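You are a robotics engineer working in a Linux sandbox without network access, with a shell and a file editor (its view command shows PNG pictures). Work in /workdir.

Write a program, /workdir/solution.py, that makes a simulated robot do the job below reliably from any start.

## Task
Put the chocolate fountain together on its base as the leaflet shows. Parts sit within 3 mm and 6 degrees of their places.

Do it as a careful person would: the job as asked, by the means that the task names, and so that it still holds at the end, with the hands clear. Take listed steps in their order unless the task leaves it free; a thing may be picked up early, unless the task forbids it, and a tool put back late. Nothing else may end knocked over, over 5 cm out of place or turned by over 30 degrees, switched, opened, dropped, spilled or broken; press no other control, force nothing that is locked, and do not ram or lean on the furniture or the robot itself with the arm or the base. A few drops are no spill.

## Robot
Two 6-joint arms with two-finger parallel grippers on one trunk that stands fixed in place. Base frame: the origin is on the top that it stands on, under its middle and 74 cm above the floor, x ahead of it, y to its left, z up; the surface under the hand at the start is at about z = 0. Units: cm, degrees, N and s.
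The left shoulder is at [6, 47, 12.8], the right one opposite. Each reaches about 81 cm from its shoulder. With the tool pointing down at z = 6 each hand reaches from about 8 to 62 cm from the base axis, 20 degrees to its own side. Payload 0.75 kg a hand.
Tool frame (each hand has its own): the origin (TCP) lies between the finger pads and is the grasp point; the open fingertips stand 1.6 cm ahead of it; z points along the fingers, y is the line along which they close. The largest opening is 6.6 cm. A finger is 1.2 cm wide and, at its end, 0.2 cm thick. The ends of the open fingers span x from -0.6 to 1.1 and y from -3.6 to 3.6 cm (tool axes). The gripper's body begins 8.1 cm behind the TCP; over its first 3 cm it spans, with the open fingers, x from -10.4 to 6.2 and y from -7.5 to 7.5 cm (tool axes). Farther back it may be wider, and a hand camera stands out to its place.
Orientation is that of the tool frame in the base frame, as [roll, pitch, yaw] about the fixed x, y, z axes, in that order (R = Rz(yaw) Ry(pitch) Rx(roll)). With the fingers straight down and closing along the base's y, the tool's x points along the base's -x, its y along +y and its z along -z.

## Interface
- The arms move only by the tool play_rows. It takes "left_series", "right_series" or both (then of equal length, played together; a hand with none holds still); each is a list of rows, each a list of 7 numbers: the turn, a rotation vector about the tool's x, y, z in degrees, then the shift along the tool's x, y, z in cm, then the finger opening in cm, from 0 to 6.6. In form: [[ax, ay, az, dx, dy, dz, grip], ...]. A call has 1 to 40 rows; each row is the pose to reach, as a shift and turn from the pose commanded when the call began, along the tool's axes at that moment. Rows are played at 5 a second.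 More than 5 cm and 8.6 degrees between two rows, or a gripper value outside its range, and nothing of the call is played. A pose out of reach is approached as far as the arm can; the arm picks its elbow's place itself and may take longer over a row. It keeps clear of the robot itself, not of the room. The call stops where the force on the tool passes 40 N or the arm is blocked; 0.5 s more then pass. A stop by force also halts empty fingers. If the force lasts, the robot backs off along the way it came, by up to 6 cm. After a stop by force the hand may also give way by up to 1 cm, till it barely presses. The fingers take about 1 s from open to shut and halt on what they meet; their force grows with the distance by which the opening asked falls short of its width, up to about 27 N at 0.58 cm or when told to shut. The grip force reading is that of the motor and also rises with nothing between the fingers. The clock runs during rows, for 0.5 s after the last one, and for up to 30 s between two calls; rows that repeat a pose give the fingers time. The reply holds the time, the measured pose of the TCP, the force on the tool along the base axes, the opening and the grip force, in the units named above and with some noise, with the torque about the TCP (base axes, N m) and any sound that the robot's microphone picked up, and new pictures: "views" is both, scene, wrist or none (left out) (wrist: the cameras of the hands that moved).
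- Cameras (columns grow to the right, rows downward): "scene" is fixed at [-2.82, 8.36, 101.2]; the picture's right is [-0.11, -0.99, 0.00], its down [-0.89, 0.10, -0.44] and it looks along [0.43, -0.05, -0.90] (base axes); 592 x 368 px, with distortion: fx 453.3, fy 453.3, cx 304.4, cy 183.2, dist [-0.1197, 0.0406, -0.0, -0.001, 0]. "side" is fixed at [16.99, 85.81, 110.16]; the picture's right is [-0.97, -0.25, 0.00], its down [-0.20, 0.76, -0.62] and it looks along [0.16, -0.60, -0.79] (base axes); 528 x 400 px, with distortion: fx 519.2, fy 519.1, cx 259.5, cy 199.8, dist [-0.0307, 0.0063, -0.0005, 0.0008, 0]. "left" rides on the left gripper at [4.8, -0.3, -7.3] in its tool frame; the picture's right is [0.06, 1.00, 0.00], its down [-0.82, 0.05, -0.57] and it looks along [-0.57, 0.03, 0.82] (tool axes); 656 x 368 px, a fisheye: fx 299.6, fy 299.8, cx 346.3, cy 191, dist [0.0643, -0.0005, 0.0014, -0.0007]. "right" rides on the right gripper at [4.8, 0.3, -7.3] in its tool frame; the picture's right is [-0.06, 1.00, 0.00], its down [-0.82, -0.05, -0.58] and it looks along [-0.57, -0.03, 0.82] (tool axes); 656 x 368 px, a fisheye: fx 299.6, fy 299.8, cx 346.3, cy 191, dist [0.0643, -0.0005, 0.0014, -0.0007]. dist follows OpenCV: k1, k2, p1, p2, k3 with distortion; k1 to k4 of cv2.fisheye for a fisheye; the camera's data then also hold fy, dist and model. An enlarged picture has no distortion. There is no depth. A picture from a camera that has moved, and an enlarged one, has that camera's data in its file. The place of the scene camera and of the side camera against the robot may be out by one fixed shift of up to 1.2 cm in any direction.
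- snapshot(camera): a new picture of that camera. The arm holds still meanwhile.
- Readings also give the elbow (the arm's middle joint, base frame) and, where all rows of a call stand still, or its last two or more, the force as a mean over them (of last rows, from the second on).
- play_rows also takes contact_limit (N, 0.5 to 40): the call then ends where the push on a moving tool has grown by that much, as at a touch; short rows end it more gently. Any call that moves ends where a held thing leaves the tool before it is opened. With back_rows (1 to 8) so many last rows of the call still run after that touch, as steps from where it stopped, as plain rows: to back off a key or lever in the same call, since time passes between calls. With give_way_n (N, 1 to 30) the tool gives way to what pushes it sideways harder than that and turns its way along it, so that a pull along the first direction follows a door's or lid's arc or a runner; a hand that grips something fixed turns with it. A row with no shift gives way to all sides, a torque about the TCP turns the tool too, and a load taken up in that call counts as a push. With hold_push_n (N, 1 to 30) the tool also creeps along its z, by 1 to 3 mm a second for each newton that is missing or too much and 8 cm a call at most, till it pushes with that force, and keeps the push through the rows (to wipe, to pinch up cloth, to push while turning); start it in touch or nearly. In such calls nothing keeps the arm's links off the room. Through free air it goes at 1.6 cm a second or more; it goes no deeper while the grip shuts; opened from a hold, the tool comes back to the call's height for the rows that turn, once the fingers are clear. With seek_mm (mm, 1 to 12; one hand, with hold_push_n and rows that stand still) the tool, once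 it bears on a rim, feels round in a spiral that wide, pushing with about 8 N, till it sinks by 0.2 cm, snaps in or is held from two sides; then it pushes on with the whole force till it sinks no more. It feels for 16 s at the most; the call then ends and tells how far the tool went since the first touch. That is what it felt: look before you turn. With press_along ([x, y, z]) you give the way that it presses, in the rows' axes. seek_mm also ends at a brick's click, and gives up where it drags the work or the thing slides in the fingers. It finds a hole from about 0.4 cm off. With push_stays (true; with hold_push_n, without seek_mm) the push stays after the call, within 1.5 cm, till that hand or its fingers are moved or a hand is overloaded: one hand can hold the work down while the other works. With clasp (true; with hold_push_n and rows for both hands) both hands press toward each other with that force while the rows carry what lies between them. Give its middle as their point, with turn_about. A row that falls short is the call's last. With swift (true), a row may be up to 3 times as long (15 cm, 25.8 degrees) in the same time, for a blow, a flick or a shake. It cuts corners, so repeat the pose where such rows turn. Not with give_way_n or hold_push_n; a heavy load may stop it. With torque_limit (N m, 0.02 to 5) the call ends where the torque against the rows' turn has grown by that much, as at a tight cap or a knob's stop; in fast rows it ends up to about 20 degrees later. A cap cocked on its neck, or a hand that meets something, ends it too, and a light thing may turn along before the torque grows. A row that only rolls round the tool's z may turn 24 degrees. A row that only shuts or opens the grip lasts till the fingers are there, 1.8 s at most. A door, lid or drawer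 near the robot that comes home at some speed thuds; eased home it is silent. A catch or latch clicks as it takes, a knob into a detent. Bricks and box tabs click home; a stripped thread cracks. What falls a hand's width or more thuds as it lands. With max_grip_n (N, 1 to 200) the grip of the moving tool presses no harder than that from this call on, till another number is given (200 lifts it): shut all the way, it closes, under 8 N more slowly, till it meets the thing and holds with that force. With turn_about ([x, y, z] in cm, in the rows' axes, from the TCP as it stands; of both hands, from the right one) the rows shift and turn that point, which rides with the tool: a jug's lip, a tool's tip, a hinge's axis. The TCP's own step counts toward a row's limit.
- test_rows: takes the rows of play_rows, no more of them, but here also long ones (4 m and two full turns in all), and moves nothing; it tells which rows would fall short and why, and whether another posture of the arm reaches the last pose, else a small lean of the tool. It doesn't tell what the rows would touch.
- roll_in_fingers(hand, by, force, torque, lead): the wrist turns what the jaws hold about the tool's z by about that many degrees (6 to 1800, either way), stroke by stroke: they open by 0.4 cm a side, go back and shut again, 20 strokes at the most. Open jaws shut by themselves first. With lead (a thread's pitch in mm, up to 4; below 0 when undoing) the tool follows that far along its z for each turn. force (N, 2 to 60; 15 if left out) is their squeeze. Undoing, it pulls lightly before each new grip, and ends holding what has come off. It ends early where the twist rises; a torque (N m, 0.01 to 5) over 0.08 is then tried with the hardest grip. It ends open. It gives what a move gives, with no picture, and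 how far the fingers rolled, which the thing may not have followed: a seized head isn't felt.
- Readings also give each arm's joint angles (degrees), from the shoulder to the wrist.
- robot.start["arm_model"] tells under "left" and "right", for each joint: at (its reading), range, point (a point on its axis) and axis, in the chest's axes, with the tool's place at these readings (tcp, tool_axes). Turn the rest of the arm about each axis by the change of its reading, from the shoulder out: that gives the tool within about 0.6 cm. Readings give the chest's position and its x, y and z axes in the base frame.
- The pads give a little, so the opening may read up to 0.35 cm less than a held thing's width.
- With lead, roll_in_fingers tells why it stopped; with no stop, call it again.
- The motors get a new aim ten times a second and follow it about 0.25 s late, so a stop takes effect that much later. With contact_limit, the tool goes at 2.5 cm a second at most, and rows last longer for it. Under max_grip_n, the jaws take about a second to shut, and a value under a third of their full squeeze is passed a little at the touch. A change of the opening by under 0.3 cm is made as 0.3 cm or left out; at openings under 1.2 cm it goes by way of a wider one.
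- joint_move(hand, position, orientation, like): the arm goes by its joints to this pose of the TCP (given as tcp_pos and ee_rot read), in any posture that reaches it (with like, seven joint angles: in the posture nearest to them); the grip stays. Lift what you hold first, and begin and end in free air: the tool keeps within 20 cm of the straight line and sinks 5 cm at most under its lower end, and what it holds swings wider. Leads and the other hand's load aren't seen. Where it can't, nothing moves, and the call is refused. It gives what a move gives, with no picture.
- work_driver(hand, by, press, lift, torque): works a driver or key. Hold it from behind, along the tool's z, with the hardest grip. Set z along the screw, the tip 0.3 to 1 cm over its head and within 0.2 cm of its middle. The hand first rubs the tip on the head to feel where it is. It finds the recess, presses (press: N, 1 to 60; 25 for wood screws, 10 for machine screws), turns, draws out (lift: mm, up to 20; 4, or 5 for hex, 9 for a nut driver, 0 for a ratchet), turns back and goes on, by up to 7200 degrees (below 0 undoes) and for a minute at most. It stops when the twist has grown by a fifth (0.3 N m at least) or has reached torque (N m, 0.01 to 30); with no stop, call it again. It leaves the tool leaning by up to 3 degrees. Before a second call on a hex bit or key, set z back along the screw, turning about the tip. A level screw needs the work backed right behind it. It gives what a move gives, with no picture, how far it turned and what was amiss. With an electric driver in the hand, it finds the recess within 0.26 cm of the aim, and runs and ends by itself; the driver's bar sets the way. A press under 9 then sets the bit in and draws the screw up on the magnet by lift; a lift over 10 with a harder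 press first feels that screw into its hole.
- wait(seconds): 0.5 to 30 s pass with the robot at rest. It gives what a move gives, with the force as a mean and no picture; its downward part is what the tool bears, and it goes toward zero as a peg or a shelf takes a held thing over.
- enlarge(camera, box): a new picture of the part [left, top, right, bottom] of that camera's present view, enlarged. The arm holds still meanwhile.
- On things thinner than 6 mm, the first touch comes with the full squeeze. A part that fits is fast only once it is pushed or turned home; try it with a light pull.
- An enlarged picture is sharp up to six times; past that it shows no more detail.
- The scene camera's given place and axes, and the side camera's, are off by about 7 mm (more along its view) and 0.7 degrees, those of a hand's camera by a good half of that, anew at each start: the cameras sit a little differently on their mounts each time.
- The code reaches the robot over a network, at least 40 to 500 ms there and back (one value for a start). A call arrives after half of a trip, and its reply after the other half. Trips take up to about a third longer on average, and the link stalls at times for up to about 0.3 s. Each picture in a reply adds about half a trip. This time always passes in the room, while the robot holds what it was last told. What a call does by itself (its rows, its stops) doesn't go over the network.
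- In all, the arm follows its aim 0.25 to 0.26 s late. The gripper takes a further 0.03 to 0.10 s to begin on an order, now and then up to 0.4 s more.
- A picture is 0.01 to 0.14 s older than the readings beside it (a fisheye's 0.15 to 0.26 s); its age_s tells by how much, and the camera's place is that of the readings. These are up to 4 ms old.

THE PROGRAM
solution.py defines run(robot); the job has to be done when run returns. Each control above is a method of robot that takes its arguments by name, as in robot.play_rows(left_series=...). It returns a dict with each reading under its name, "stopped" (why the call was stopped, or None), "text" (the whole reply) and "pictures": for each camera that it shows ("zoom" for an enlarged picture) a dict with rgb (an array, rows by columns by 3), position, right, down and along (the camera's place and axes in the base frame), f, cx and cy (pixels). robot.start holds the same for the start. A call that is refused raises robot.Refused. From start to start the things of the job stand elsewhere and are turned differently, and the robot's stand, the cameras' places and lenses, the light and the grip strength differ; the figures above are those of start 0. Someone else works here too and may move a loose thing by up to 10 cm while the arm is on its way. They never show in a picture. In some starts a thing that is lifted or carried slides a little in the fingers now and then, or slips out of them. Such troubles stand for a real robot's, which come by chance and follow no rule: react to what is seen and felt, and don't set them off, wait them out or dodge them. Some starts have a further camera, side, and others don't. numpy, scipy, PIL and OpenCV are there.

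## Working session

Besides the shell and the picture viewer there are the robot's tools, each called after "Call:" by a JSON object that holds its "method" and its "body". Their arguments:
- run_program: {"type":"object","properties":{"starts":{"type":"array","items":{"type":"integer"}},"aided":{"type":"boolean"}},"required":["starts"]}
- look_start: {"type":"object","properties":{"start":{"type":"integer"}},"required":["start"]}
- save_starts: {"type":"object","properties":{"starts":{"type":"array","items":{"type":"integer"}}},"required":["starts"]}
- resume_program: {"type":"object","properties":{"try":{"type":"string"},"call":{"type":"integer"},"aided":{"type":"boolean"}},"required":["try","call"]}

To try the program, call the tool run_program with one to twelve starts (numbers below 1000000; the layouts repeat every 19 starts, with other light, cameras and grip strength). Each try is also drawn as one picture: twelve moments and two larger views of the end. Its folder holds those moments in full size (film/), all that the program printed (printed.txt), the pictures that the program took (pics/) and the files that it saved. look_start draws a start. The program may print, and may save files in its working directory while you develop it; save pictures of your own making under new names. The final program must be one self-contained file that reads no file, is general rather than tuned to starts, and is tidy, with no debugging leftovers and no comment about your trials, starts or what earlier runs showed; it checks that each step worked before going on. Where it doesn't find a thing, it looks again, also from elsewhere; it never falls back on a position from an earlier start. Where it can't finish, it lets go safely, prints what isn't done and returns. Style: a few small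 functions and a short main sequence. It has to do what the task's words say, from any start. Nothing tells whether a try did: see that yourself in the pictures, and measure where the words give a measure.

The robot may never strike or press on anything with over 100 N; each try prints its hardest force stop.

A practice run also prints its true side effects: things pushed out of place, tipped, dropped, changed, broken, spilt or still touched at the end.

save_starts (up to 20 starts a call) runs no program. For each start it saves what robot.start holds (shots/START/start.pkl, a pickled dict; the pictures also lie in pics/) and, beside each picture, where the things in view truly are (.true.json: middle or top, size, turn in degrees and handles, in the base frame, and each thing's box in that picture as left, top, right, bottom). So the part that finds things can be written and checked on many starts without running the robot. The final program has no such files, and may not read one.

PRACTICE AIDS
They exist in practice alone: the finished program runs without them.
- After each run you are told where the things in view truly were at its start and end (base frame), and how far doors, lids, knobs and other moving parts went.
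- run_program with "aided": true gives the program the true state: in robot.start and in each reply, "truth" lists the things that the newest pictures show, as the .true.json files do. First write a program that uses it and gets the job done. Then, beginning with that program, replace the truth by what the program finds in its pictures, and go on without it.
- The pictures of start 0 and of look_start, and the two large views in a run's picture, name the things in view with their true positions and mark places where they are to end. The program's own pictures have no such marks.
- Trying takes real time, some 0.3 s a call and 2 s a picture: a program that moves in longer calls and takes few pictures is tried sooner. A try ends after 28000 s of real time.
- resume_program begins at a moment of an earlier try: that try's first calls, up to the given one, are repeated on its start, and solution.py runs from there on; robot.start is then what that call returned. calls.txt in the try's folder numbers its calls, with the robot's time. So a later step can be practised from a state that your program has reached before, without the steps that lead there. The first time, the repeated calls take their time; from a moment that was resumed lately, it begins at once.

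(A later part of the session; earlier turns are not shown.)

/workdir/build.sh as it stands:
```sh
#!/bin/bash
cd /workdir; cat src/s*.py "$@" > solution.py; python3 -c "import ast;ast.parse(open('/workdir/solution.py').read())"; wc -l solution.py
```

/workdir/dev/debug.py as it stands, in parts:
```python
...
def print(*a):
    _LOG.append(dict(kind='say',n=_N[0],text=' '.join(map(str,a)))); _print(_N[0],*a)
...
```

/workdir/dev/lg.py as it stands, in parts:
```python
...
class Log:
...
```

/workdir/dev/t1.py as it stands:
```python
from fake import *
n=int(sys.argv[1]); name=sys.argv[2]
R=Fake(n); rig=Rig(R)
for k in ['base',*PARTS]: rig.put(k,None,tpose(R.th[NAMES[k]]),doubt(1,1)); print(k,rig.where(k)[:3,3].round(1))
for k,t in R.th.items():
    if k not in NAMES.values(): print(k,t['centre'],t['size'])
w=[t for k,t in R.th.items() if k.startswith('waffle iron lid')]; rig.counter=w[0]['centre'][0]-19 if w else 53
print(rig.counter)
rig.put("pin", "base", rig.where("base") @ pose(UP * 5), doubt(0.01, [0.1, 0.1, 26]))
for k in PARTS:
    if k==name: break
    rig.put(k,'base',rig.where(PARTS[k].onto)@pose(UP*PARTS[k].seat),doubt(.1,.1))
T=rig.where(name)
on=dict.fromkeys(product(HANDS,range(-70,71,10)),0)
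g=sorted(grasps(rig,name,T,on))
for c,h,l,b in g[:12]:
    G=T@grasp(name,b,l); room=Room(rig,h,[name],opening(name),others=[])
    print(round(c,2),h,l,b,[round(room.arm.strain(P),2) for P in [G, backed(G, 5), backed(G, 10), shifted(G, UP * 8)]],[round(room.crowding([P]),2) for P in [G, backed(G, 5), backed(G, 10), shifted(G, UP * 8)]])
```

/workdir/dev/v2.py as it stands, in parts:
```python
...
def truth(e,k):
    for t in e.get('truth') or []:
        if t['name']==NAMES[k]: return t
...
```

```bash
cd /workdir/dev; sed -i "s/print(k,t\['centre'\],t\['size'\])/print(k,t.get('centre'),t.get('size'))/" t1.py; python3 t1.py 10 guide
```

```text
base [37.5  7.7  1.1]
auger [42.6 22.7  1. ]
tube [ 44.  -13.4   1. ]
large [28.  38.8  1. ]
medium [ 29.6 -22.9   1. ]
small [ 41.5 -27.    1. ]
guide [50.7  8.5  0.5]
crown [21.7 -6.6  0.5]
blue parts board [36.5, 7.7, 1.2] [78.0, 26.0, 2.3]
fountain leaflet [64.6, 23.5, 28.6] [37.0, 19.3, 26.5]
waffle iron cord [68.0, -27.0, 16.9] None
waffle iron plug [69.0, -32.3, 24.3] [3.6, 4.0, 4.3]
waffle iron lid [72.0, -9.9, 24.2] None
waffle iron [72.0, -11.6, 18.9] [21.6, 18.9, 7.2]
53.0
33.46 left 60 0 [np.float64(0.22), np.float64(0.22), np.float64(0.22), np.float64(0.05)] [np.float64(10.42), np.float64(5.99), np.float64(4.16), np.float64(7.5)]
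33.52 left 50 0 [np.float64(0.02), np.float64(0.02), np.float64(0.02), np.float64(0.0)] [np.float64(10.64), np.float64(6.76), np.float64(4.6), np.float64(7.81)]
34.65 left -40 180 [np.float64(0.02), np.float64(0.02), np.float64(0.02), np.float64(0.11)] [np.float64(11.19), np.float64(7.49), np.float64(5.02), np.float64(7.86)]
35.02 left -10 225 [np.float64(2.12), np.float64(2.16), np.float64(2.29), np.float64(2.56)] [np.float64(9.35), np.float64(6.12), np.float64(1.71), np.float64(2.89)]
36.79 left 40 0 [np.float64(0.0), np.float64(0.0), np.float64(0.0), np.float64(0.0)] [np.float64(12.0), np.float64(7.9), np.float64(5.22), np.float64(8.11)]
39.4 left -30 180 [np.float64(0.18), np.float64(0.18), np.float64(0.19), np.float64(0.29)] [np.float64(12.8), np.float64(8.84), np.float64(5.24), np.float64(8.17)]
39.69 left 50 15 [np.float64(0.32), np.float64(0.22), np.float64(0.12), np.float64(0.13)] [np.float64(12.01), np.float64(5.82), np.float64(1.34), np.float64(6.83)]
40.36 left 60 15 [np.float64(0.68), np.float64(0.6), np.float64(0.48), np.float64(0.23)] [np.float64(11.06), np.float64(5.08), np.float64(0.97), np.float64(6.74)]
40.4 right 60 165 [np.float64(0.41), np.float64(0.0), np.float64(0.02), np.float64(0.57)] [np.float64(12.29), np.float64(7.85), np.float64(5.91), np.float64(8.84)]
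41.73 left -40 195 [np.float64(0.33), np.float64(0.25), np.float64(0.19), np.float64(0.37)] [np.float64(12.79), np.float64(6.78), np.float64(1.77), np.float64(6.93)]
41.83 right 50 165 [np.float64(1.07), np.float64(0.21), np.float64(0.0), np.float64(3.08)] [np.float64(12.58), np.float64(8.61), np.float64(6.2), np.float64(8.8)]
41.85 left 30 0 [np.float64(0.0), np.float64(0.0), np.float64(0.0), np.float64(0.0)] [np.float64(13.82), np.float64(8.94), np.float64(5.06), np.float64(8.17)]
```

View /workdir/view/c5_a.png

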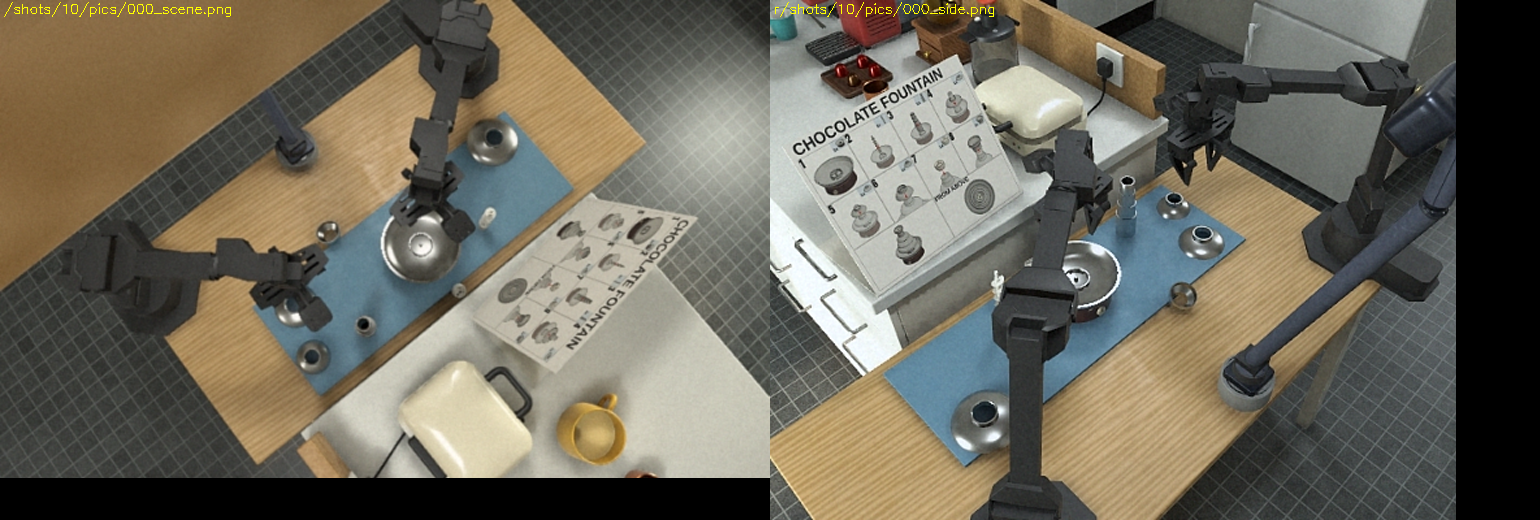

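```bash
cd /workdir/dev; (python3 fake.py 0 1 2 3 4 5 6 7 > /tmp/f1.txt 2>&1 &  python3 fake.py 8 13 14 15 16 17 18 > /tmp/f2.txt 2>&1; wait); cat /tmp/f1.txt /tmp/f2.txt; cd ..; ./build.sh dev/debug.py
```

```text
0 386 |aug L20 c0.2 |tub R55 c2.0 |lar L35 c0.4 |med R45 c1.2 |sma R50 c1.0 |gui L30 c0.3 |cro L25 c0.2
1 397 |aug L20 c0.2 |tub L45 c1.3 |lar L35 c0.4 |med R45 c1.0 |sma R45 c0.7 |gui L25 c0.3 |cro L25 c0.6
2 389 |aug L20 c0.2 |tub L40 c0.5 |lar L35 c0.4 |med L45 c0.9 |sma R50 c0.9 |gui L25 c0.3 |cro L25 c0.3
3 381 |aug L20 c0.2 |tub L40 c1.2 |lar L35 c0.5 |med R45 c0.9 |sma R45 c0.8 |gui L25 c0.3 |cro R45 c0.7
4 386 |aug L20 c0.2 |tub R50 c0.8 |lar L35 c0.4 |med R40 c0.6 |sma R40 c0.6 |gui L25 c0.3 |cro L25 c0.4
5 389 |aug L20 c0.2 |tub L45 c0.6 |lar L35 c0.4 |med R45 c1.2 |sma R50 c0.9 |gui L45 c2.9  j5:18 |cro L30 c0.3
6 393 |aug L20 c0.2 |tub L45 c0.5 |lar L35 c1.0 |med L40 c0.6 |sma R45 c0.6 |gui L35 c0.4 |cro L25 c0.2
7 394 |aug L20 c0.2 |tub R60 c1.9 |lar L35 c0.4 |med R45 c1.2 |sma R50 c1.0 |gui L40 c0.5 |cro L30 c0.3
14.756907224655151
8 378 |aug L25 c0.2 |tub R45 c0.5 |lar L35 c0.4 |med R35 c0.4 |sma R35 c0.4 |gui L30 c0.4 |cro R35 c0.4
13 390 |aug L20 c0.2 |tub R50 c0.6 |lar L35 c0.4 |med R35 c0.5 |sma R40 c0.5 |gui L30 c1.1  j5:19 |cro R40 c0.4
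14 391 |aug L20 c0.2 |tub R40 c0.5 |lar L35 c0.9 |med R30 c0.4 |sma R30 c0.3 |gui L30 c0.3 |cro L30 c0.4
15 381 |aug L20 c0.2 |tub R50 c1.3 |lar L35 c0.4 |med R40 c0.8 |sma R45 c0.7 |gui L25 c0.3 |cro L30 c0.3
16 390 |aug L20 c0.2 |tub R60 c1.2 |lar L35 c0.4 |med R45 c1.1 |sma R50 c0.8 |gui L25 c0.3 |cro R50 c0.9
17 383 |aug L20 c0.2 |tub R50 c0.7 |lar L35 c0.5 |med R40 c0.5 |sma R40 c0.4 |gui L25 c0.3 |cro R40 c0.5
18 390 |aug L20 c0.2 |tub R45 c1.2 |lar L35 c0.4 |med R40 c0.8 |sma R45 c0.5 |gui L30 c2.1 |cro R45 c0.6
14.69224238395691
1397 solution.py
```

Call:
{"method": "run_program", "body": {"starts": [8,9,11,14,15,16], "aided": true}}

```text
start 8: the program ran to its end; ended at 778 s after 508 calls; force stops 0; side effects: none; picture: runs/011_start8/film.png
truly, at the start (base frame, cm): chocolate fountain base middle [36.0, 0.0, 4.9], turned -88.0 degrees; fountain auger middle [40.4, 15.2, 8.9], turned -88.0 degrees; fountain tube middle [47.1, -15.9, 8.5], turned 136.0 degrees; large fountain tier middle [38.7, 29.4, 2.6], turned -137.0 degrees; medium fountain tier middle [30.3, -30.8, 2.6], turned 172.0 degrees; small fountain tier middle [42.3, -26.4, 2.6], turned 78.0 degrees; auger guide middle [33.2, 15.1, 1.9], turned -110.0 degrees; fountain crown middle [25.6, -17.0, 2.8], turned -172.0 degrees; blue parts board middle [35.0, 0.0, 1.2], turned -88.0 degrees; fountain leaflet middle [63.4, 18.6, 28.6], turned -92.0 degrees; waffle iron cord middle [68.0, -32.0, 16.9]; waffle iron lid middle [72.0, -14.9, 24.2], turned to -0.0 degrees (shut 0.0, open 100.0); waffle iron plug middle [69.0, -37.3, 24.3], turned 180.0 degrees; waffle iron middle [72.0, -16.6, 18.9], turned 180.0 degrees
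truly, at the end (base frame, cm): chocolate fountain base middle [36.0, 0.0, 4.9], turned -88.0 degrees; fountain auger middle [36.0, 0.0, 13.9], turned -87.0 degrees; fountain tube middle [36.1, 0.0, 13.5], turned 167.0 degrees; large fountain tier middle [36.1, 0.0, 11.7], turned 164.0 degrees; medium fountain tier middle [36.1, 0.0, 14.9], turned 172.0 degrees; small fountain tier middle [36.1, 0.0, 18.1], turned 139.0 degrees; auger guide middle [36.0, 0.1, 21.3], turned -77.0 degrees; fountain crown middle [36.1, 0.0, 21.4], turned -143.0 degrees
truly, parts that move: waffle iron lid turns from 0 (shut) to 100 (open) degrees: -0 at the start, -0 to -0 on the way, -0 at the end; top baking drawer slides from 0 (shut) to 392 (open) mm: 0 at the start, 0 to 0 on the way, 0 at the end
508 The fountain is assembled.
508 calls 508 pics 222 cpu 120 clock 778.1

start 9: the program ran to its end; ended at 2608 s after 1449 calls; force stops 0; side effects: none; picture: runs/011_start9/film.png
truly, at the start (base frame, cm): chocolate fountain base middle [40.2, 5.5, 4.9], turned -176.0 degrees; fountain auger middle [41.9, 23.8, 8.9], turned -90.0 degrees; fountain tube middle [46.1, -8.4, 8.5], turned 115.0 degrees; large fountain tier middle [33.5, 43.6, 2.6], turned 8.0 degrees; medium fountain tier middle [30.5, -19.2, 2.6], turned -90.0 degrees; small fountain tier middle [44.7, -18.1, 2.6], turned -161.0 degrees; auger guide middle [35.9, 18.2, 1.9], turned 125.0 degrees; fountain crown middle [25.0, -8.0, 2.8], turned 107.0 degrees; blue parts board middle [36.0, 8.8, 1.2], turned -90.0 degrees; fountain leaflet middle [67.3, 18.9, 28.6], turned -87.0 degrees; waffle iron cord middle [68.0, -27.0, 16.9]; waffle iron lid middle [72.0, -9.9, 24.2], turned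 to -0.0 degrees (shut 0.0, open 100.0); waffle iron middle [72.0, -11.6, 18.9], turned 180.0 degrees; waffle iron plug middle [69.0, -32.3, 24.3], turned 180.0 degrees; soups book middle [59.7, -26.4, -4.2], turned 0.0 degrees
truly, at the end (base frame, cm): chocolate fountain base middle [40.2, 5.5, 4.9], turned -176.0 degrees; fountain auger middle [40.2, 5.5, 13.9], turned -87.0 degrees; fountain tube middle [40.2, 5.5, 13.5], turned 85.0 degrees; large fountain tier middle [40.2, 5.5, 11.7], turned -34.0 degrees; medium fountain tier middle [40.2, 5.5, 14.9], turned -42.0 degrees; small fountain tier middle [51.6, -16.9, 1.9], turned -155.0 degrees; auger guide middle [35.9, 18.2, 1.9], turned 125.0 degrees; fountain crown middle [25.0, -8.0, 2.8], turned 107.0 degrees
truly, parts that move: waffle iron lid turns from 0 (shut) to 100 (open) degrees: -0 at the start, -0 to -0 on the way, -0 at the end; waffle iron dial turns from 0 (shut) to 90 (open) degrees: 0 at the start, 0 to 0 on the way, 0 at the end; top baking drawer slides from 0 (shut) to 392 (open) mm: 0 at the start, 0 to 0 on the way, 0 at the end
282 Trouble with the medium: it slipped out of the fingers.
318 Trouble with the medium: it slipped out of the fingers.
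328 Trouble with the medium: it is not where it should be.
374 Trouble with the medium: it slipped out of the fingers.
474 Trouble with the small: it slipped out of the fingers.
562 Trouble with the small: it can't be found.
650 Trouble with the small: it can't be found.
739 Trouble with the small: it can't be found.
828 Trouble with the small: it can't be found.
917 Trouble with the small: it can't be found.
1006 Trouble with the small: it can't be found.
1094 Trouble with the small: it can't be found.
1182 Trouble with the small: it can't be found.
1271 Trouble with the small: it can't be found.
1359 Trouble with the small: it can't be found.
1448 Trouble with the small: it can't be found.
1449 Not put on: small, guide, crown
1449 calls 1449 pics 896 cpu 404 clock 2607.4

start 11: the program ran to its end; ended at 1064 s after 726 calls; force stops 3, the hardest at 46 N; side effects: none; picture: runs/011_start11/film.png
truly, at the start (base frame, cm): chocolate fountain base middle [29.6, 6.0, 4.9], turned -79.0 degrees; fountain auger middle [37.8, 20.5, 8.9], turned -91.0 degrees; fountain tube middle [33.9, -10.6, 8.5], turned -118.0 degrees; large fountain tier middle [19.0, 33.9, 2.6], turned -167.0 degrees; medium fountain tier middle [25.6, -28.1, 2.6], turned -96.0 degrees; small fountain tier middle [42.7, -32.2, 2.3], turned -59.0 degrees; auger guide middle [46.0, 25.3, 1.4], turned -75.0 degrees; fountain crown middle [26.0, -9.4, 2.8], turned -91.0 degrees; blue parts board middle [31.6, 5.5, 1.2], turned -91.0 degrees; fountain leaflet middle [61.9, 16.2, 28.6], turned -89.0 degrees; waffle iron lid middle [67.0, -14.9, 24.2], turned to -0.0 degrees (shut 0.0, open 100.0); waffle iron middle [67.0, -16.6, 18.9], turned 180.0 degrees; waffle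 iron cord middle [63.0, -32.0, 16.9]; waffle iron plug middle [64.0, -37.3, 24.3], turned 180.0 degrees; waffle iron dial middle [72.8, -6.3, 18.9], turned to 0.0 degrees (shut 0.0, open 90.0)
truly, at the end (base frame, cm): chocolate fountain base middle [29.6, 6.0, 4.9], turned -79.0 degrees; fountain auger middle [29.6, 6.0, 13.9], turned -167.0 degrees; fountain tube middle [29.7, 6.0, 13.5], turned -120.0 degrees; large fountain tier middle [29.7, 6.0, 11.7], turned 147.0 degrees; medium fountain tier middle [29.7, 6.0, 14.9], turned -87.0 degrees; small fountain tier middle [29.7, 6.0, 18.1], turned 5.0 degrees; auger guide middle [29.7, 6.0, 21.3], turned -167.0 degrees; fountain crown middle [29.7, 5.9, 21.4], turned -120.0 degrees
truly, parts that move: waffle iron lid turns from 0 (shut) to 100 (open) degrees: -0 at the start, -0 to -0 on the way, -0 at the end; waffle iron dial turns from 0 (shut) to 90 (open) degrees: 0 at the start, 0 to 0 on the way, 0 at the end; top baking drawer slides from 0 (shut) to 392 (open) mm: 0 at the start, 0 to 0 on the way, 0 at the end; second baking drawer slides from 0 (shut) to 392 (open) mm: 0 at the start, 0 to 0 on the way, 0 at the end
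314 Trouble with the medium: it slipped out of the fingers.
353 Trouble with the medium: it slipped out of the fingers.
390 Trouble with the medium: it slipped out of the fingers.
541 Trouble with the guide: the arm met something or came to its limit.
574 Trouble with the guide: the arm met something or came to its limit.
586 Trouble with the guide: the arm met something or came to its limit.
600 Trouble with the guide: the arm met something or came to its limit.
603 Trouble with the guide: the arm met something or came to its limit.
726 The fountain is assembled.
726 calls 726 pics 326 cpu 198 clock 1064.0

start 14: the program ran to its end; ended at 790 s after 511 calls; force stops 0; side effects: none; picture: runs/011_start14/film.png
truly, at the start (base frame, cm): chocolate fountain base middle [33.2, 0.6, 4.9], turned -89.0 degrees; fountain auger middle [38.0, 15.7, 8.9], turned -89.0 degrees; fountain tube middle [28.1, -16.7, 8.5], turned -120.0 degrees; large fountain tier middle [20.3, 32.0, 2.6], turned 130.0 degrees; medium fountain tier middle [25.1, -32.5, 2.6], turned 173.0 degrees; small fountain tier middle [37.7, -27.5, 2.6], turned -89.0 degrees; auger guide middle [32.7, 19.2, 1.9], turned 166.0 degrees; fountain crown middle [19.5, -14.1, 2.8], turned -142.0 degrees; blue parts board middle [32.2, 0.6, 1.2], turned -89.0 degrees; waffle iron cord middle [63.0, -32.0, 16.9]; waffle iron plug middle [64.0, -37.3, 24.3], turned 180.0 degrees; fountain leaflet middle [60.5, 17.2, 28.6], turned -86.0 degrees; waffle iron lid middle [67.0, -14.8, 24.2], turned to -0.0 degrees (shut 0.0, open 100.0); waffle iron middle [67.0, -16.5, 18.9], turned 180.0 degrees; waffle iron dial middle [72.8, -6.3, 18.9], turned to 0.0 degrees (shut 0.0, open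 90.0)
truly, at the end (base frame, cm): chocolate fountain base middle [33.2, 0.6, 4.9], turned -89.0 degrees; fountain auger middle [33.2, 0.6, 13.9], turned -179.0 degrees; fountain tube middle [33.3, 0.6, 13.5], turned -136.0 degrees; large fountain tier middle [33.3, 0.6, 11.7], turned 85.0 degrees; medium fountain tier middle [33.3, 0.6, 14.9], turned 157.0 degrees; small fountain tier middle [33.3, 0.6, 18.1], turned -18.0 degrees; auger guide middle [33.2, 0.6, 21.3], turned 135.0 degrees; fountain crown middle [33.2, 0.7, 21.4], turned -141.0 degrees; waffle iron plug middle [64.0, -37.3, 24.3], turned 180.0 degrees
truly, parts that move: waffle iron lid turns from 0 (shut) to 100 (open) degrees: -0 at the start, -0 to -0 on the way, -0 at the end; waffle iron dial turns from 0 (shut) to 90 (open) degrees: 0 at the start, 0 to 0 on the way, 0 at the end; top baking drawer slides from 0 (shut) to 392 (open) mm: 0 at the start, 0 to 0 on the way, 0 at the end
511 The fountain is assembled.
511 calls 511 pics 226 cpu 127 clock 790.3

start 15: the program ran to its end; ended at 641 s after 496 calls; force stops 0; side effects: none; picture: runs/011_start15/film.png
truly, at the start (base frame, cm): chocolate fountain base middle [37.8, 4.7, 4.9], turned -173.0 degrees; fountain auger middle [36.6, 18.5, 8.9], turned -89.0 degrees; fountain tube middle [45.4, -15.9, 8.4], turned -131.0 degrees; large fountain tier middle [32.6, 36.7, 2.6], turned -81.0 degrees; medium fountain tier middle [25.6, -24.6, 2.6], turned -89.0 degrees; small fountain tier middle [40.8, -27.0, 2.6], turned 3.0 degrees; auger guide middle [38.5, 23.6, 1.9], turned 141.0 degrees; fountain crown middle [20.2, -11.5, 2.8], turned -19.0 degrees; fountain leaflet middle [60.0, 15.3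, 28.6], turned -96.0 degrees; blue parts board middle [30.8, 3.5, 1.2], turned -89.0 degrees; waffle iron lid middle [67.0, -14.9, 24.2], turned to -0.0 degrees (shut 0.0, open 100.0); waffle iron middle [67.0, -16.6, 18.9], turned 180.0 degrees; waffle iron cord middle [63.0, -32.0, 16.9]; waffle iron plug middle [64.0, -37.3, 24.3], turned 180.0 degrees; waffle iron dial middle [72.8, -6.3, 18.9], turned to 0.0 degrees (shut 0.0, open 90.0)
truly, at the end (base frame, cm): chocolate fountain base middle [37.8, 4.7, 4.9], turned -173.0 degrees; fountain auger middle [37.8, 4.7, 13.9], turned -83.0 degrees; fountain tube middle [37.8, 4.7, 13.5], turned -97.0 degrees; large fountain tier middle [37.8, 4.7, 11.7], turned -113.0 degrees; medium fountain tier middle [37.8, 4.7, 14.9], turned -43.0 degrees; small fountain tier middle [37.8, 4.7, 18.1], turned 60.0 degrees; auger guide middle [37.8, 4.7, 21.3], turned 97.0 degrees; fountain crown middle [37.8, 4.6, 21.4], turned -2.0 degrees; waffle iron plug middle [64.0, -37.3, 24.3], turned 180.0 degrees
truly, parts that move: waffle iron lid turns from 0 (shut) to 100 (open) degrees: -0 at the start, -0 to -0 on the way, -0 at the end; waffle iron dial turns from 0 (shut) to 90 (open) degrees: 0 at the start, 0 to 0 on the way, 0 at the end; top baking drawer slides from 0 (shut) to 392 (open) mm: 0 at the start, 0 to 0 on the way, 0 at the end
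496 The fountain is assembled.
496 calls 496 pics 211 cpu 116 clock 640.5

start 16: the program ran to its end; ended at 945 s after 622 calls; force stops 0; side effects: none; picture: runs/011_start16/film.png
truly, at the start (base frame, cm): chocolate fountain base middle [37.2, 8.2, 4.9], turned -92.0 degrees; fountain auger middle [42.7, 23.1, 8.9], turned -92.0 degrees; fountain tube middle [36.6, -6.4, 8.5], turned 144.0 degrees; large fountain tier middle [42.2, 40.0, 2.6], turned 114.0 degrees; medium fountain tier middle [28.5, -26.8, 2.6], turned 117.0 degrees; small fountain tier middle [43.3, -16.6, 2.6], turned -169.0 degrees; auger guide middle [31.2, 23.5, 1.9], turned -92.0 degrees; fountain crown middle [44.6, -29.9, 2.8], turned -90.0 degrees; blue parts board middle [36.2, 8.3, 1.2], turned -92.0 degrees; fountain leaflet middle [67.4, 20.4, 28.6], turned -92.0 degrees; waffle iron cord middle [68.0, -27.0, 16.9]; waffle iron plug middle [69.0, -32.3, 24.3], turned 180.0 degrees; waffle iron lid middle [72.0, -9.9, 24.2], turned to -0.0 degrees (shut 0.0, open 100.0); waffle iron middle [72.0, -11.6, 18.9], turned 180.0 degrees; bread at home book middle [65.6, -26.6, -3.5], turned 0.0 degrees
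truly, at the end (base frame, cm): chocolate fountain base middle [37.2, 8.2, 4.9], turned -92.0 degrees; fountain auger middle [37.2, 8.2, 13.9], turned -92.0 degrees; fountain tube middle [37.2, 8.3, 13.5], turned 126.0 degrees; large fountain tier middle [37.2, 8.3, 11.7], turned 99.0 degrees; medium fountain tier middle [37.2, 8.3, 14.9], turned 103.0 degrees; small fountain tier middle [37.3, 8.3, 18.1], turned -114.0 degrees; auger guide middle [37.2, 8.3, 21.3], turned -76.0 degrees; fountain crown middle [37.2, 8.3, 21.4], turned -89.0 degrees
truly, parts that move: waffle iron lid turns from 0 (shut) to 100 (open) degrees: -0 at the start, -0 to -0 on the way, -0 at the end; waffle iron dial turns from 0 (shut) to 90 (open) degrees: 0 at the start, 0 to 0 on the way, 0 at the end; top baking drawer slides from 0 (shut) to 392 (open) mm: 0 at the start, 0 to 0 on the way, 0 at the end
100 Trouble with the auger: it can't be found.
307 Trouble with the large: no hand can get at it.
622 The fountain is assembled.
622 calls 622 pics 299 cpu 154 clock 945.0
```

```bash
cd /workdir; ls runs | tail -8; cat dev/lg.py
```

```text
010_start8
010_start9
011_start11
011_start14
011_start15
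011_start16
011_start8
011_start9
from v2 import *
class Log:
    def __init__(s,run):
        d=pickle.load(open(glob.glob('/workdir/runs/%s*/log.pkl'%run)[0] if not run.startswith('/') else run,'rb')); s.L=d['log']; s.P=d['pics']; s.at=d['at']; s.d=d
    def pic(s,i):
        p=dict(s.P[i]); p['rgb']=cv2.imdecode(p.pop('jpg'),1)[...,::-1].copy(); return p
    def shape(s,e,n): return fingers(e['gaps'][n]) if n in HANDS else SHAPES[n]
    def others(s,e): return [(s.shape(e,n),T) for n,T in e['solids'].items() if n!=e['name']]
    def tru(s,n,name):
        for e in s.L:
            if e['kind']=='call' and e['n']==n and name in NAMES: return truth(e,name)
    def sees(s,a=0,b=9999,name=None): return [e for e in s.L if e['kind']=='see' and a<=e['n']<=b and name in(None,e['name'])]
    def over(s,n,size=400,pred=False,crop=None):
        es=s.sees(n,n); p=s.pic(es[0]['pic']); im=p['rgb'][...,::-1].copy()
        for e,c in zip(es,((0,0,255),(0,255,0),(255,0,255),(0,255,255))):
            for q in visible_edges(p,s.shape(e,e['name']),e['T'] if pred else e['fit'][0],s.others(e),9)[0]: cv2.circle(im,(int(q[0]*8),int(q[1]*8)),11,c,-1,cv2.LINE_AA,3)
        k=size/max(im.shape); return cv2.resize(im,None,fx=k,fy=k,interpolation=cv2.INTER_AREA)
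    def line(s,e):
        f=lambda v,k=2:'['+' '.join('%.*f'%(k,x) for x in v)+']'
        if e['kind']=='see':
            T,inf,sc,cnt=e['fit']; o=offset(T,e['T']); t=s.tru(e['n'],e['name']); err=''
            if t: S=e['state'][e['name']]; err='err'+f(apply(S,UP*t['size'][2]/2)-t['centre'])+' tilt %.1f/%d'%(between(S[:3,2],UP),t['tilt'])
            return '%3d  see %-5s %-6s %s %.2f n%-4d m%-3.0f d%s%s %s'%(e['n'],e['camera'],e['name'],('JOLT' if e.get('jolted') else 'ok ' if e['ok'] else 'NO ')+''.join('(%.2f)'%v for v in e.get('scores',[]) if v!=sc),sc,cnt,o@np.linalg.solve(e['spread'],o),f(o[:3]),f(o[3:],1),err)
        if e['kind']=='say': return '%3d >>> %s'%(e['n'],e['text'])
        if e['kind']=='match': return '%3d  match %-5s %-6s v%d p%d %.2f n%d %s'%(e['n'],e['camera'],e['name'],len(e['views']),e['poses'],e['fit'][2],e['fit'][3],'' if e['T'] is None else f(e['fit'][0][:3,3],1)+' tilt %.0f'%between(e['fit'][0][:3,2],UP))
        if e['call']!='play_rows': return None
        h=[k for k in e['args'] if k.endswith('series')][0][:-7]; rows=e['args'][h+'_series']; S=e['state']; x=''
        for n,p in e['parent'].items():
            if p==h and n in PARTS and PARTS[n].onto in S: R=np.linalg.inv(S[PARTS[n].onto])@S[n]; x='%s%s t%.1f'%(n[:3],f(R[:3,3]),between(R[:3,2],UP))
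        cmd=S[h][:3,:3]@np.array(rows[-1][3:6])
        return '%3d %s %-22s r%-2d c%s p%s F%s g%.2f %s %s'%(e['n'],h[0].upper(),e['stack'][-22:],len(rows),f(cmd),f(S[h][:3,3]),f(e[h+'_wrist_force'],0),e[h+'_finger_gap'],x,(e['stopped'] or '')[:60])
    def show(s,a,b,kind=None):
        for e in s.L:
            if a<=e['n']<=b and (kind is None or e['kind'] in kind):
                l=s.line(e)
                if l: print(l)
if __name__=='__main__':
    g=Log(sys.argv[1])
    if sys.argv[2]=='pic': mont([g.over(abs(int(n)),int(sys.argv[4]),int(n)<0) for n in sys.argv[5:]],'/workdir/view/%s.png'%sys.argv[3],max(1300//int(sys.argv[4]),1),1,labels=sys.argv[5:])
    else: g.show(int(sys.argv[2]),int(sys.argv[3]),(sys.argv[4:] or [None])[0])
```

View /workdir/runs/011_start9/film.png

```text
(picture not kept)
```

```bash
cd /workdir/dev; python3 lg.py 011_start9 272 335 call,say | cut -c1-210; echo; python3 lg.py 011_start9 455 500 call,say,match,see | cut -c1-210
```

```text
273 R nce/pick/approach/move r3  c[1.78 1.60 0.07] p[25.31 -19.84 10.37] F[-1 -1 1] g6.57  
275 R nce/pick/approach/move r5  c[1.91 0.15 -3.27] p[27.60 -19.21 7.71] F[-1 1 1] g6.57  
277 R nce/pick/approach/move r4  c[2.02 0.41 -2.45] p[29.74 -19.23 5.11] F[-1 -2 1] g6.57  
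278 R k/approach/settle/move r2  c[0.58 0.41 -0.38] p[30.31 -18.89 4.81] F[-1 -2 2] g6.57  
279 R /advance/pick/set_grip r2  c[0.00 0.00 0.00] p[30.44 -18.73 4.83] F[-0 -1 -0] g4.26  
280 R ount/advance/pick/move r8  c[0.34 -0.29 3.98] p[30.34 -18.79 8.06] F[1 0 -2] g4.26 med[-15.54 -21.57 -1.94] t0.4 
282 R ance/place/travel/move r14 c[1.65 -2.44 24.84] p[30.21 -18.67 17.88] F[-0 0 -2] g0.00 med[-15.55 -21.37 8.00] t0.7 stopped in row 6 (right hand): the held thing left the tool;
282 >>> Trouble with the medium: it slipped out of the fingers.
283 R mount/recover/set_grip r2  c[0.00 0.00 0.00] p[30.20 -18.71 17.89] F[-1 0 -0] g6.59  
284 R mount/recover/move     r7  c[-4.47 -1.65 5.89] p[25.29 -20.24 22.91] F[0 -0 -2] g6.59  
285 R stock/park/travel/move r15 c[-22.02 -29.76 8.81] p[25.73 -56.85 27.32] F[-1 1 -2] g6.59  
309 R k/approach/travel/move r15 c[-10.02 31.08 -24.28] p[23.69 -21.69 10.49] F[-1 -2 0] g6.59  
311 R nce/pick/approach/move r4  c[1.80 1.75 -0.01] p[25.33 -19.63 10.49] F[-1 -1 2] g6.59  
313 R nce/pick/approach/move r5  c[1.87 0.07 -3.38] p[27.48 -19.16 7.71] F[-0 1 1] g6.59  
315 R nce/pick/approach/move r4  c[2.31 0.74 -2.22] p[29.78 -18.93 5.33] F[-1 -2 2] g6.59  
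316 R k/approach/settle/move r2  c[0.49 0.26 -0.57] p[30.32 -18.64 4.84] F[-2 -2 1] g6.59  
317 R /advance/pick/set_grip r2  c[0.00 0.00 0.00] p[30.44 -18.52 4.88] F[-0 -1 0] g4.26  
318 R ount/advance/pick/move r8  c[0.35 -0.27 4.04] p[30.34 -18.44 7.90] F[-0 0 -2] g1.49 med[-15.43 -21.34 -2.14] t0.6 stopped in row 7 (right hand): the held thing left the tool;
318 >>> Trouble with the medium: it slipped out of the fingers.
320 R ance/place/travel/move r14 c[1.63 -2.63 25.63] p[30.18 -18.76 32.94] F[0 -1 -2] g0.00 med[-15.77 -21.64 19.92] t0.2 
321 R ance/place/travel/move r14 c[-10.18 22.59 -1.76] p[38.66 4.45 32.26] F[-3 -5 -3] g0.00 med[-1.51 -1.49 19.25] t0.7 
322 R ance/place/travel/move r3  c[0.62 2.05 -1.58] p[39.63 6.23 30.44] F[-3 -6 -2] g0.00 med[-0.09 -0.05 17.44] t0.7 
324 L lace/watch/travel/move r28 c[-41.15 8.57 1.25] p[44.31 20.91 27.12] F[-5 2 -2] g6.57  
328 >>> Trouble with the medium: it is not where it should be.
329 R mount/recover/set_grip r2  c[0.00 0.00 0.00] p[39.67 6.46 30.43] F[-2 -3 -1] g6.59  
330 R mount/recover/move     r7  c[-2.05 -5.46 5.86] p[37.39 2.03 35.74] F[3 6 3] g6.59  
331 L stock/park/travel/move r28 c[-8.46 -35.58 20.45] p[25.44 56.69 27.50] F[-1 -2 -2] g6.57  
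332 R stock/park/travel/move r21 c[-51.27 4.89 33.24] p[25.55 -57.20 27.14] F[-2 1 -3] g6.59  

455  see right medium ok (0.65) 0.65 n335  m1   d[-0.01 0.00 -0.15][-0.0 0.0 0.0] err[-0.42 0.58 0.10] tilt 0.1/0
455  see right tube   ok  0.40 n213  m1   d[-0.04 -0.07 0.03][0.1 0.0 -0.0] err[-0.44 0.61 0.14] tilt 0.1/0
456 L stock/park/travel/move r26 c[-18.24 -26.88 22.87] p[25.19 56.57 27.73] F[-1 -1 -2] g6.57  
457 R stock/park/travel/move r3  c[0.55 -0.32 4.56] p[36.29 0.17 26.89] F[-0 1 -2] g6.55  
458 R stock/park/travel/move r22 c[-42.55 1.62 40.83] p[25.19 -56.93 26.82] F[-2 1 -2] g6.55  
459  see scene base   ok  0.99 n286  m1   d[0.11 0.01 0.52][-0.0 -0.0 0.0] err[-0.47 0.55 0.13] tilt 0.1/0
460  see scene small  ok  0.84 n219  m0   d[-0.01 -0.02 -0.07][-0.0 0.0 -0.0] err[-0.14 0.60 -0.36] tilt 0.1/0
461  see scene crown  ok  0.87 n248  m0   d[-0.03 -0.01 -0.08][0.0 0.0 -0.0] err[-0.22 0.30 -0.09] tilt 0.2/0
462  see scene guide  ok (0.55) 0.53 n109  m0   d[-0.06 0.02 -0.25][0.0 -0.0 0.0] err[-0.77 0.47 -0.63] tilt 0.6/0
463 R k/approach/travel/move r17 c[6.45 42.29 -16.14] p[37.46 -18.15 10.14] F[-3 -3 0] g6.15  
464  see right small  ok (0.47) 0.48 n451  m3   d[-0.01 0.12 0.40][-0.0 -0.2 0.1] err[-0.09 0.66 -0.08] tilt 0.0/0
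465 R nce/pick/approach/move r3  c[2.02 0.70 0.40] p[39.27 -17.19 10.52] F[-2 -2 -0] g6.15  
466  see right small  ok (0.42) 0.42 n491  m1   d[-0.06 -0.01 0.08][-0.0 -0.0 0.0] err[-0.09 0.67 -0.05] tilt 0.0/0
467 R nce/pick/approach/move r5  c[2.16 -0.05 -2.99] p[41.55 -17.29 7.79] F[-2 -3 -0] g6.15  
468  see right small  ok (0.45) 0.44 n463  m1   d[-0.04 0.00 0.05][0.0 -0.2 0.0] err[-0.09 0.67 -0.03] tilt 0.0/0
469 R nce/pick/approach/move r4  c[2.11 -0.08 -2.58] p[43.76 -17.38 5.34] F[-2 -2 1] g6.15  
470 R k/approach/settle/move r2  c[0.60 -0.02 -0.58] p[44.43 -17.35 4.85] F[-2 -2 0] g6.15  
471 R /advance/pick/set_grip r2  c[0.00 0.00 0.00] p[44.66 -17.12 4.97] F[-1 0 2] g3.84  
472 R ount/advance/pick/move r9  c[0.31 -0.27 4.38] p[44.53 -17.28 8.08] F[1 0 -2] g3.84 sma[-1.67 -24.11 -2.06] t0.1 
473  see right small  ok (0.59) 0.58 n376  m25  d[0.01 0.41 0.16][0.3 -0.7 -0.2] err[-0.19 0.66 0.07] tilt 0.7/1
474 R ance/place/travel/move r12 c[0.84 -2.61 21.77] p[44.52 -17.16 26.57] F[1 -0 -2] g0.00 sma[-1.50 -23.67 16.61] t1.1 stopped in row 10 (right hand): the held thing left the tool
474 >>> Trouble with the small: it slipped out of the fingers.
475 R mount/recover/set_grip r2  c[0.00 0.00 0.00] p[44.50 -17.15 26.58] F[-1 0 1] g6.11  
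476 R mount/recover/move     r7  c[-4.86 -0.64 5.91] p[39.55 -17.16 31.34] F[-1 0 -2] g6.11  
477 R stock/park/travel/move r13 c[-32.33 -28.24 5.35] p[25.55 -57.08 27.19] F[-1 0 -2] g6.11  
478  see scene base   ok  0.99 n286  m1   d[0.12 0.02 0.55][-0.0 -0.0 0.0] err[-0.47 0.55 0.13] tilt 0.1/0
479  see scene crown  ok  0.86 n248  m0   d[-0.03 -0.01 -0.08][0.0 0.0 -0.0] err[-0.22 0.30 -0.07] tilt 0.3/0
480  see scene guide  ok (0.56) 0.53 n109  m0   d[-0.06 0.02 -0.22][0.0 0.0 0.0] err[-0.76 0.48 -0.64] tilt 0.6/0
498  match scene small  v18 p2 0.29 n88 [3.8 -60.4 -1.0] tilt 5
```

```bash
cd /workdir/dev; python3 lg.py 011_start9 498 565 say,match,see | cut -c1-150 | head -70; python3 - <<'E'
from lg import *
g=Log('011_start9')
for e in g.L:
    if e['kind']=='call' and 480<e['n']<500 and e.get('truth'):
        t=truth(e,'small')
        if t: print(e['n'],e['pic'],e['args'],t)
E
```

```text
498  match scene small  v18 p2 0.29 n88 [3.8 -60.4 -1.0] tilt 5
516  match side  small  v18 p2 0.28 n54 [42.5 -33.8 1.0] tilt 3
518  see left  small  NO (0.14) 0.12 n405  m10  d[-0.09 0.20 -1.03][-1.7 -0.9 -0.1] err[-11.84 23.03 16.29] tilt 0.1/16
519  see left  small  NO (0.14) 0.13 n476  m21  d[-0.37 -0.18 -1.35][0.6 3.5 -0.3] err[-11.84 23.03 19.09] tilt 0.1/16
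522  match right small  v1 p2 0.50 n129 [52.2 -18.1 0.5] tilt 14
523  match right small  v1 p2 0.21 n438 [52.2 -18.3 0.9] tilt 12
525  match right small  v1 p2 0.23 n33 [23.8 -1.6 -0.2] tilt 3
527  match right small  v1 p2 0.23 n111 [60.8 -40.5 1.3] tilt 6
529  match right small  v1 p2 0.15 n45 [43.7 -42.2 2.1] tilt 6
532  match left  small  v1 p2 0.00 n0 [48.7 -1.7 1.3] tilt 4
534  match left  small  v1 p2 0.18 n62 [22.9 -0.1 0.8] tilt 8
537  match right small  v1 p2 0.25 n130 [2.6 -1.2 3.2] tilt 172
539  match right small  v1 p2 0.18 n137 [54.7 -51.9 0.5] tilt 8
541  match right small  v1 p2 0.08 n67 [2.1 -37.9 1.0] tilt 5
543  match right small  v1 p2 0.15 n127 [39.0 -57.1 1.2] tilt 9
546  match left  small  v1 p2 0.28 n100 [0.9 -1.9 1.0] tilt 3
549  match right small  v1 p2 0.16 n126 [2.5 -60.7 2.3] tilt 7
552  match left  small  v1 p2 0.18 n117 [56.9 17.6 0.7] tilt 7
554  match left  small  v1 p2 0.17 n37 [45.8 38.0 2.3] tilt 4
556  match left  small  v1 p2 0.13 n120 [4.5 33.4 0.2] tilt 2
558  match left  small  v1 p2 0.33 n132 [59.9 53.9 0.7] tilt 7
560  match left  small  v1 p2 0.16 n127 [41.4 50.0 1.7] tilt 3
562  match left  small  v1 p2 0.22 n46 [0.9 42.7 0.2] tilt 2
562 >>> Trouble with the small: it can't be found.
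564  see scene base   ok  0.99 n286  m1   d[0.12 0.02 0.53][-0.0 -0.0 0.0] err[-0.47 0.55 0.13] tilt 0.1/0
565  see scene crown  ok  0.87 n247  m0   d[-0.03 -0.01 -0.07][0.0 0.0 -0.0] err[-0.23 0.30 -0.09] tilt 0.2/0
481 243 {'camera': 'scene', 'box': [146, 222, 277, 352]} {'name': 'small fountain tier', 'centre': [51.6, -16.9, 1.9], 'size': [8.0, 8.0, 3.1], 'yaw': -155.0, 'tilt': 16, 'foot_top_z': [-1.0, 4.8]}
482 244 {'camera': 'scene', 'box': [150, 136, 274, 260]} {'name': 'small fountain tier', 'centre': [51.6, -16.9, 1.9], 'size': [8.0, 8.0, 3.1], 'yaw': -155.0, 'tilt': 16, 'foot_top_z': [-1.0, 4.8]}
483 245 {'camera': 'scene', 'box': [52, 226, 188, 354]} {'name': 'small fountain tier', 'centre': [51.6, -16.9, 1.9], 'size': [8.0, 8.0, 3.1], 'yaw': -155.0, 'tilt': 16, 'foot_top_z': [-1.0, 4.8]}
484 246 {'camera': 'scene', 'box': [61, 140, 191, 263]} {'name': 'small fountain tier', 'centre': [51.6, -16.9, 1.9], 'size': [8.0, 8.0, 3.1], 'yaw': -155.0, 'tilt': 16, 'foot_top_z': [-1.0, 4.8]}
485 247 {'camera': 'scene', 'box': [243, 218, 373, 349]} {'name': 'small fountain tier', 'centre': [51.6, -16.9, 1.9], 'size': [8.0, 8.0, 3.1], 'yaw': -155.0, 'tilt': 16, 'foot_top_z': [-1.0, 4.8]}
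486 248 {'camera': 'scene', 'box': [242, 132, 365, 256]} {'name': 'small fountain tier', 'centre': [51.6, -16.9, 1.9], 'size': [8.0, 8.0, 3.1], 'yaw': -155.0, 'tilt': 16, 'foot_top_z': [-1.0, 4.8]}
487 249 {'camera': 'scene', 'box': [155, 60, 271, 178]} {'name': 'small fountain tier', 'centre': [51.6, -16.9, 1.9], 'size': [8.0, 8.0, 3.1], 'yaw': -155.0, 'tilt': 16, 'foot_top_z': [-1.0, 4.8]}
488 250 {'camera': 'scene', 'box': [0, 230, 106, 355]} {'name': 'small fountain tier', 'centre': [51.6, -16.9, 1.9], 'size': [8.0, 8.0, 3.1], 'yaw': -155.0, 'tilt': 16, 'foot_top_z': [-1.0, 4.8]}
489 251 {'camera': 'scene', 'box': [70, 65, 193, 182]} {'name': 'small fountain tier', 'centre': [51.6, -16.9, 1.9], 'size': [8.0, 8.0, 3.1], 'yaw': -155.0, 'tilt': 16, 'foot_top_z': [-1.0, 4.8]}
490 252 {'camera': 'scene', 'box': [0, 145, 112, 265]} {'name': 'small fountain tier', 'centre': [51.6, -16.9, 1.9], 'size': [8.0, 8.0, 3.1], 'yaw': -155.0, 'tilt': 16, 'foot_top_z': [-1.0, 4.8]}
491 253 {'camera': 'scene', 'box': [242, 56, 357, 174]} {'name': 'small fountain tier', 'centre': [51.6, -16.9, 1.9], 'size': [8.0, 8.0, 3.1], 'yaw': -155.0, 'tilt': 16, 'foot_top_z': [-1.0, 4.8]}
492 254 {'camera': 'scene', 'box': [0, 70, 119, 186]} {'name': 'small fountain tier', 'centre': [51.6, -16.9, 1.9], 'size': [8.0, 8.0, 3.1], 'yaw': -155.0, 'tilt': 16, 'foot_top_z': [-1.0, 4.8]}
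493 255 {'camera': 'scene', 'box': [335, 213, 470, 344]} {'name': 'small fountain tier', 'centre': [51.6, -16.9, 1.9], 'size': [8.0, 8.0, 3.1], 'yaw': -155.0, 'tilt': 16, 'foot_top_z': [-1.0, 4.8]}
494 256 {'camera': 'scene', 'box': [329, 128, 457, 252]} {'name': 'small fountain tier', 'centre': [51.6, -16.9, 1.9], 'size': [8.0, 8.0, 3.1], 'yaw': -155.0, 'tilt': 16, 'foot_top_z': [-1.0, 4.8]}
495 257 {'camera': 'scene', 'box': [324, 53, 444, 170]} {'name': 'small fountain tier', 'centre': [51.6, -16.9, 1.9], 'size': [8.0, 8.0, 3.1], 'yaw': -155.0, 'tilt': 16, 'foot_top_z': [-1.0, 4.8]}
496 258 {'camera': 'scene', 'box': [420, 208, 562, 337]} {'name': 'small fountain tier', 'centre': [51.6, -16.9, 1.9], 'size': [8.0, 8.0, 3.1], 'yaw': -155.0, 'tilt': 16, 'foot_top_z': [-1.0, 4.8]}
497 259 {'camera': 'scene', 'box': [410, 125, 545, 247]} {'name': 'small fountain tier', 'centre': [51.6, -16.9, 1.9], 'size': [8.0, 8.0, 3.1], 'yaw': -155.0, 'tilt': 16, 'foot_top_z': [-1.0, 4.8]}
498 260 {'camera': 'scene', 'box': [400, 51, 527, 166]} {'name': 'small fountain tier', 'centre': [51.6, -16.9, 1.9], 'size': [8.0, 8.0, 3.1], 'yaw': -155.0, 'tilt': 16, 'foot_top_z': [-1.0, 4.8]}
499 261 {'camera': 'side', 'box': [271, 204, 359, 276]} {'name': 'small fountain tier', 'centre': [51.6, -16.9, 1.9], 'size': [8.0, 8.0, 3.1], 'yaw': -155.0, 'tilt': 16, 'foot_top_z': [-1.0, 4.8]}
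```

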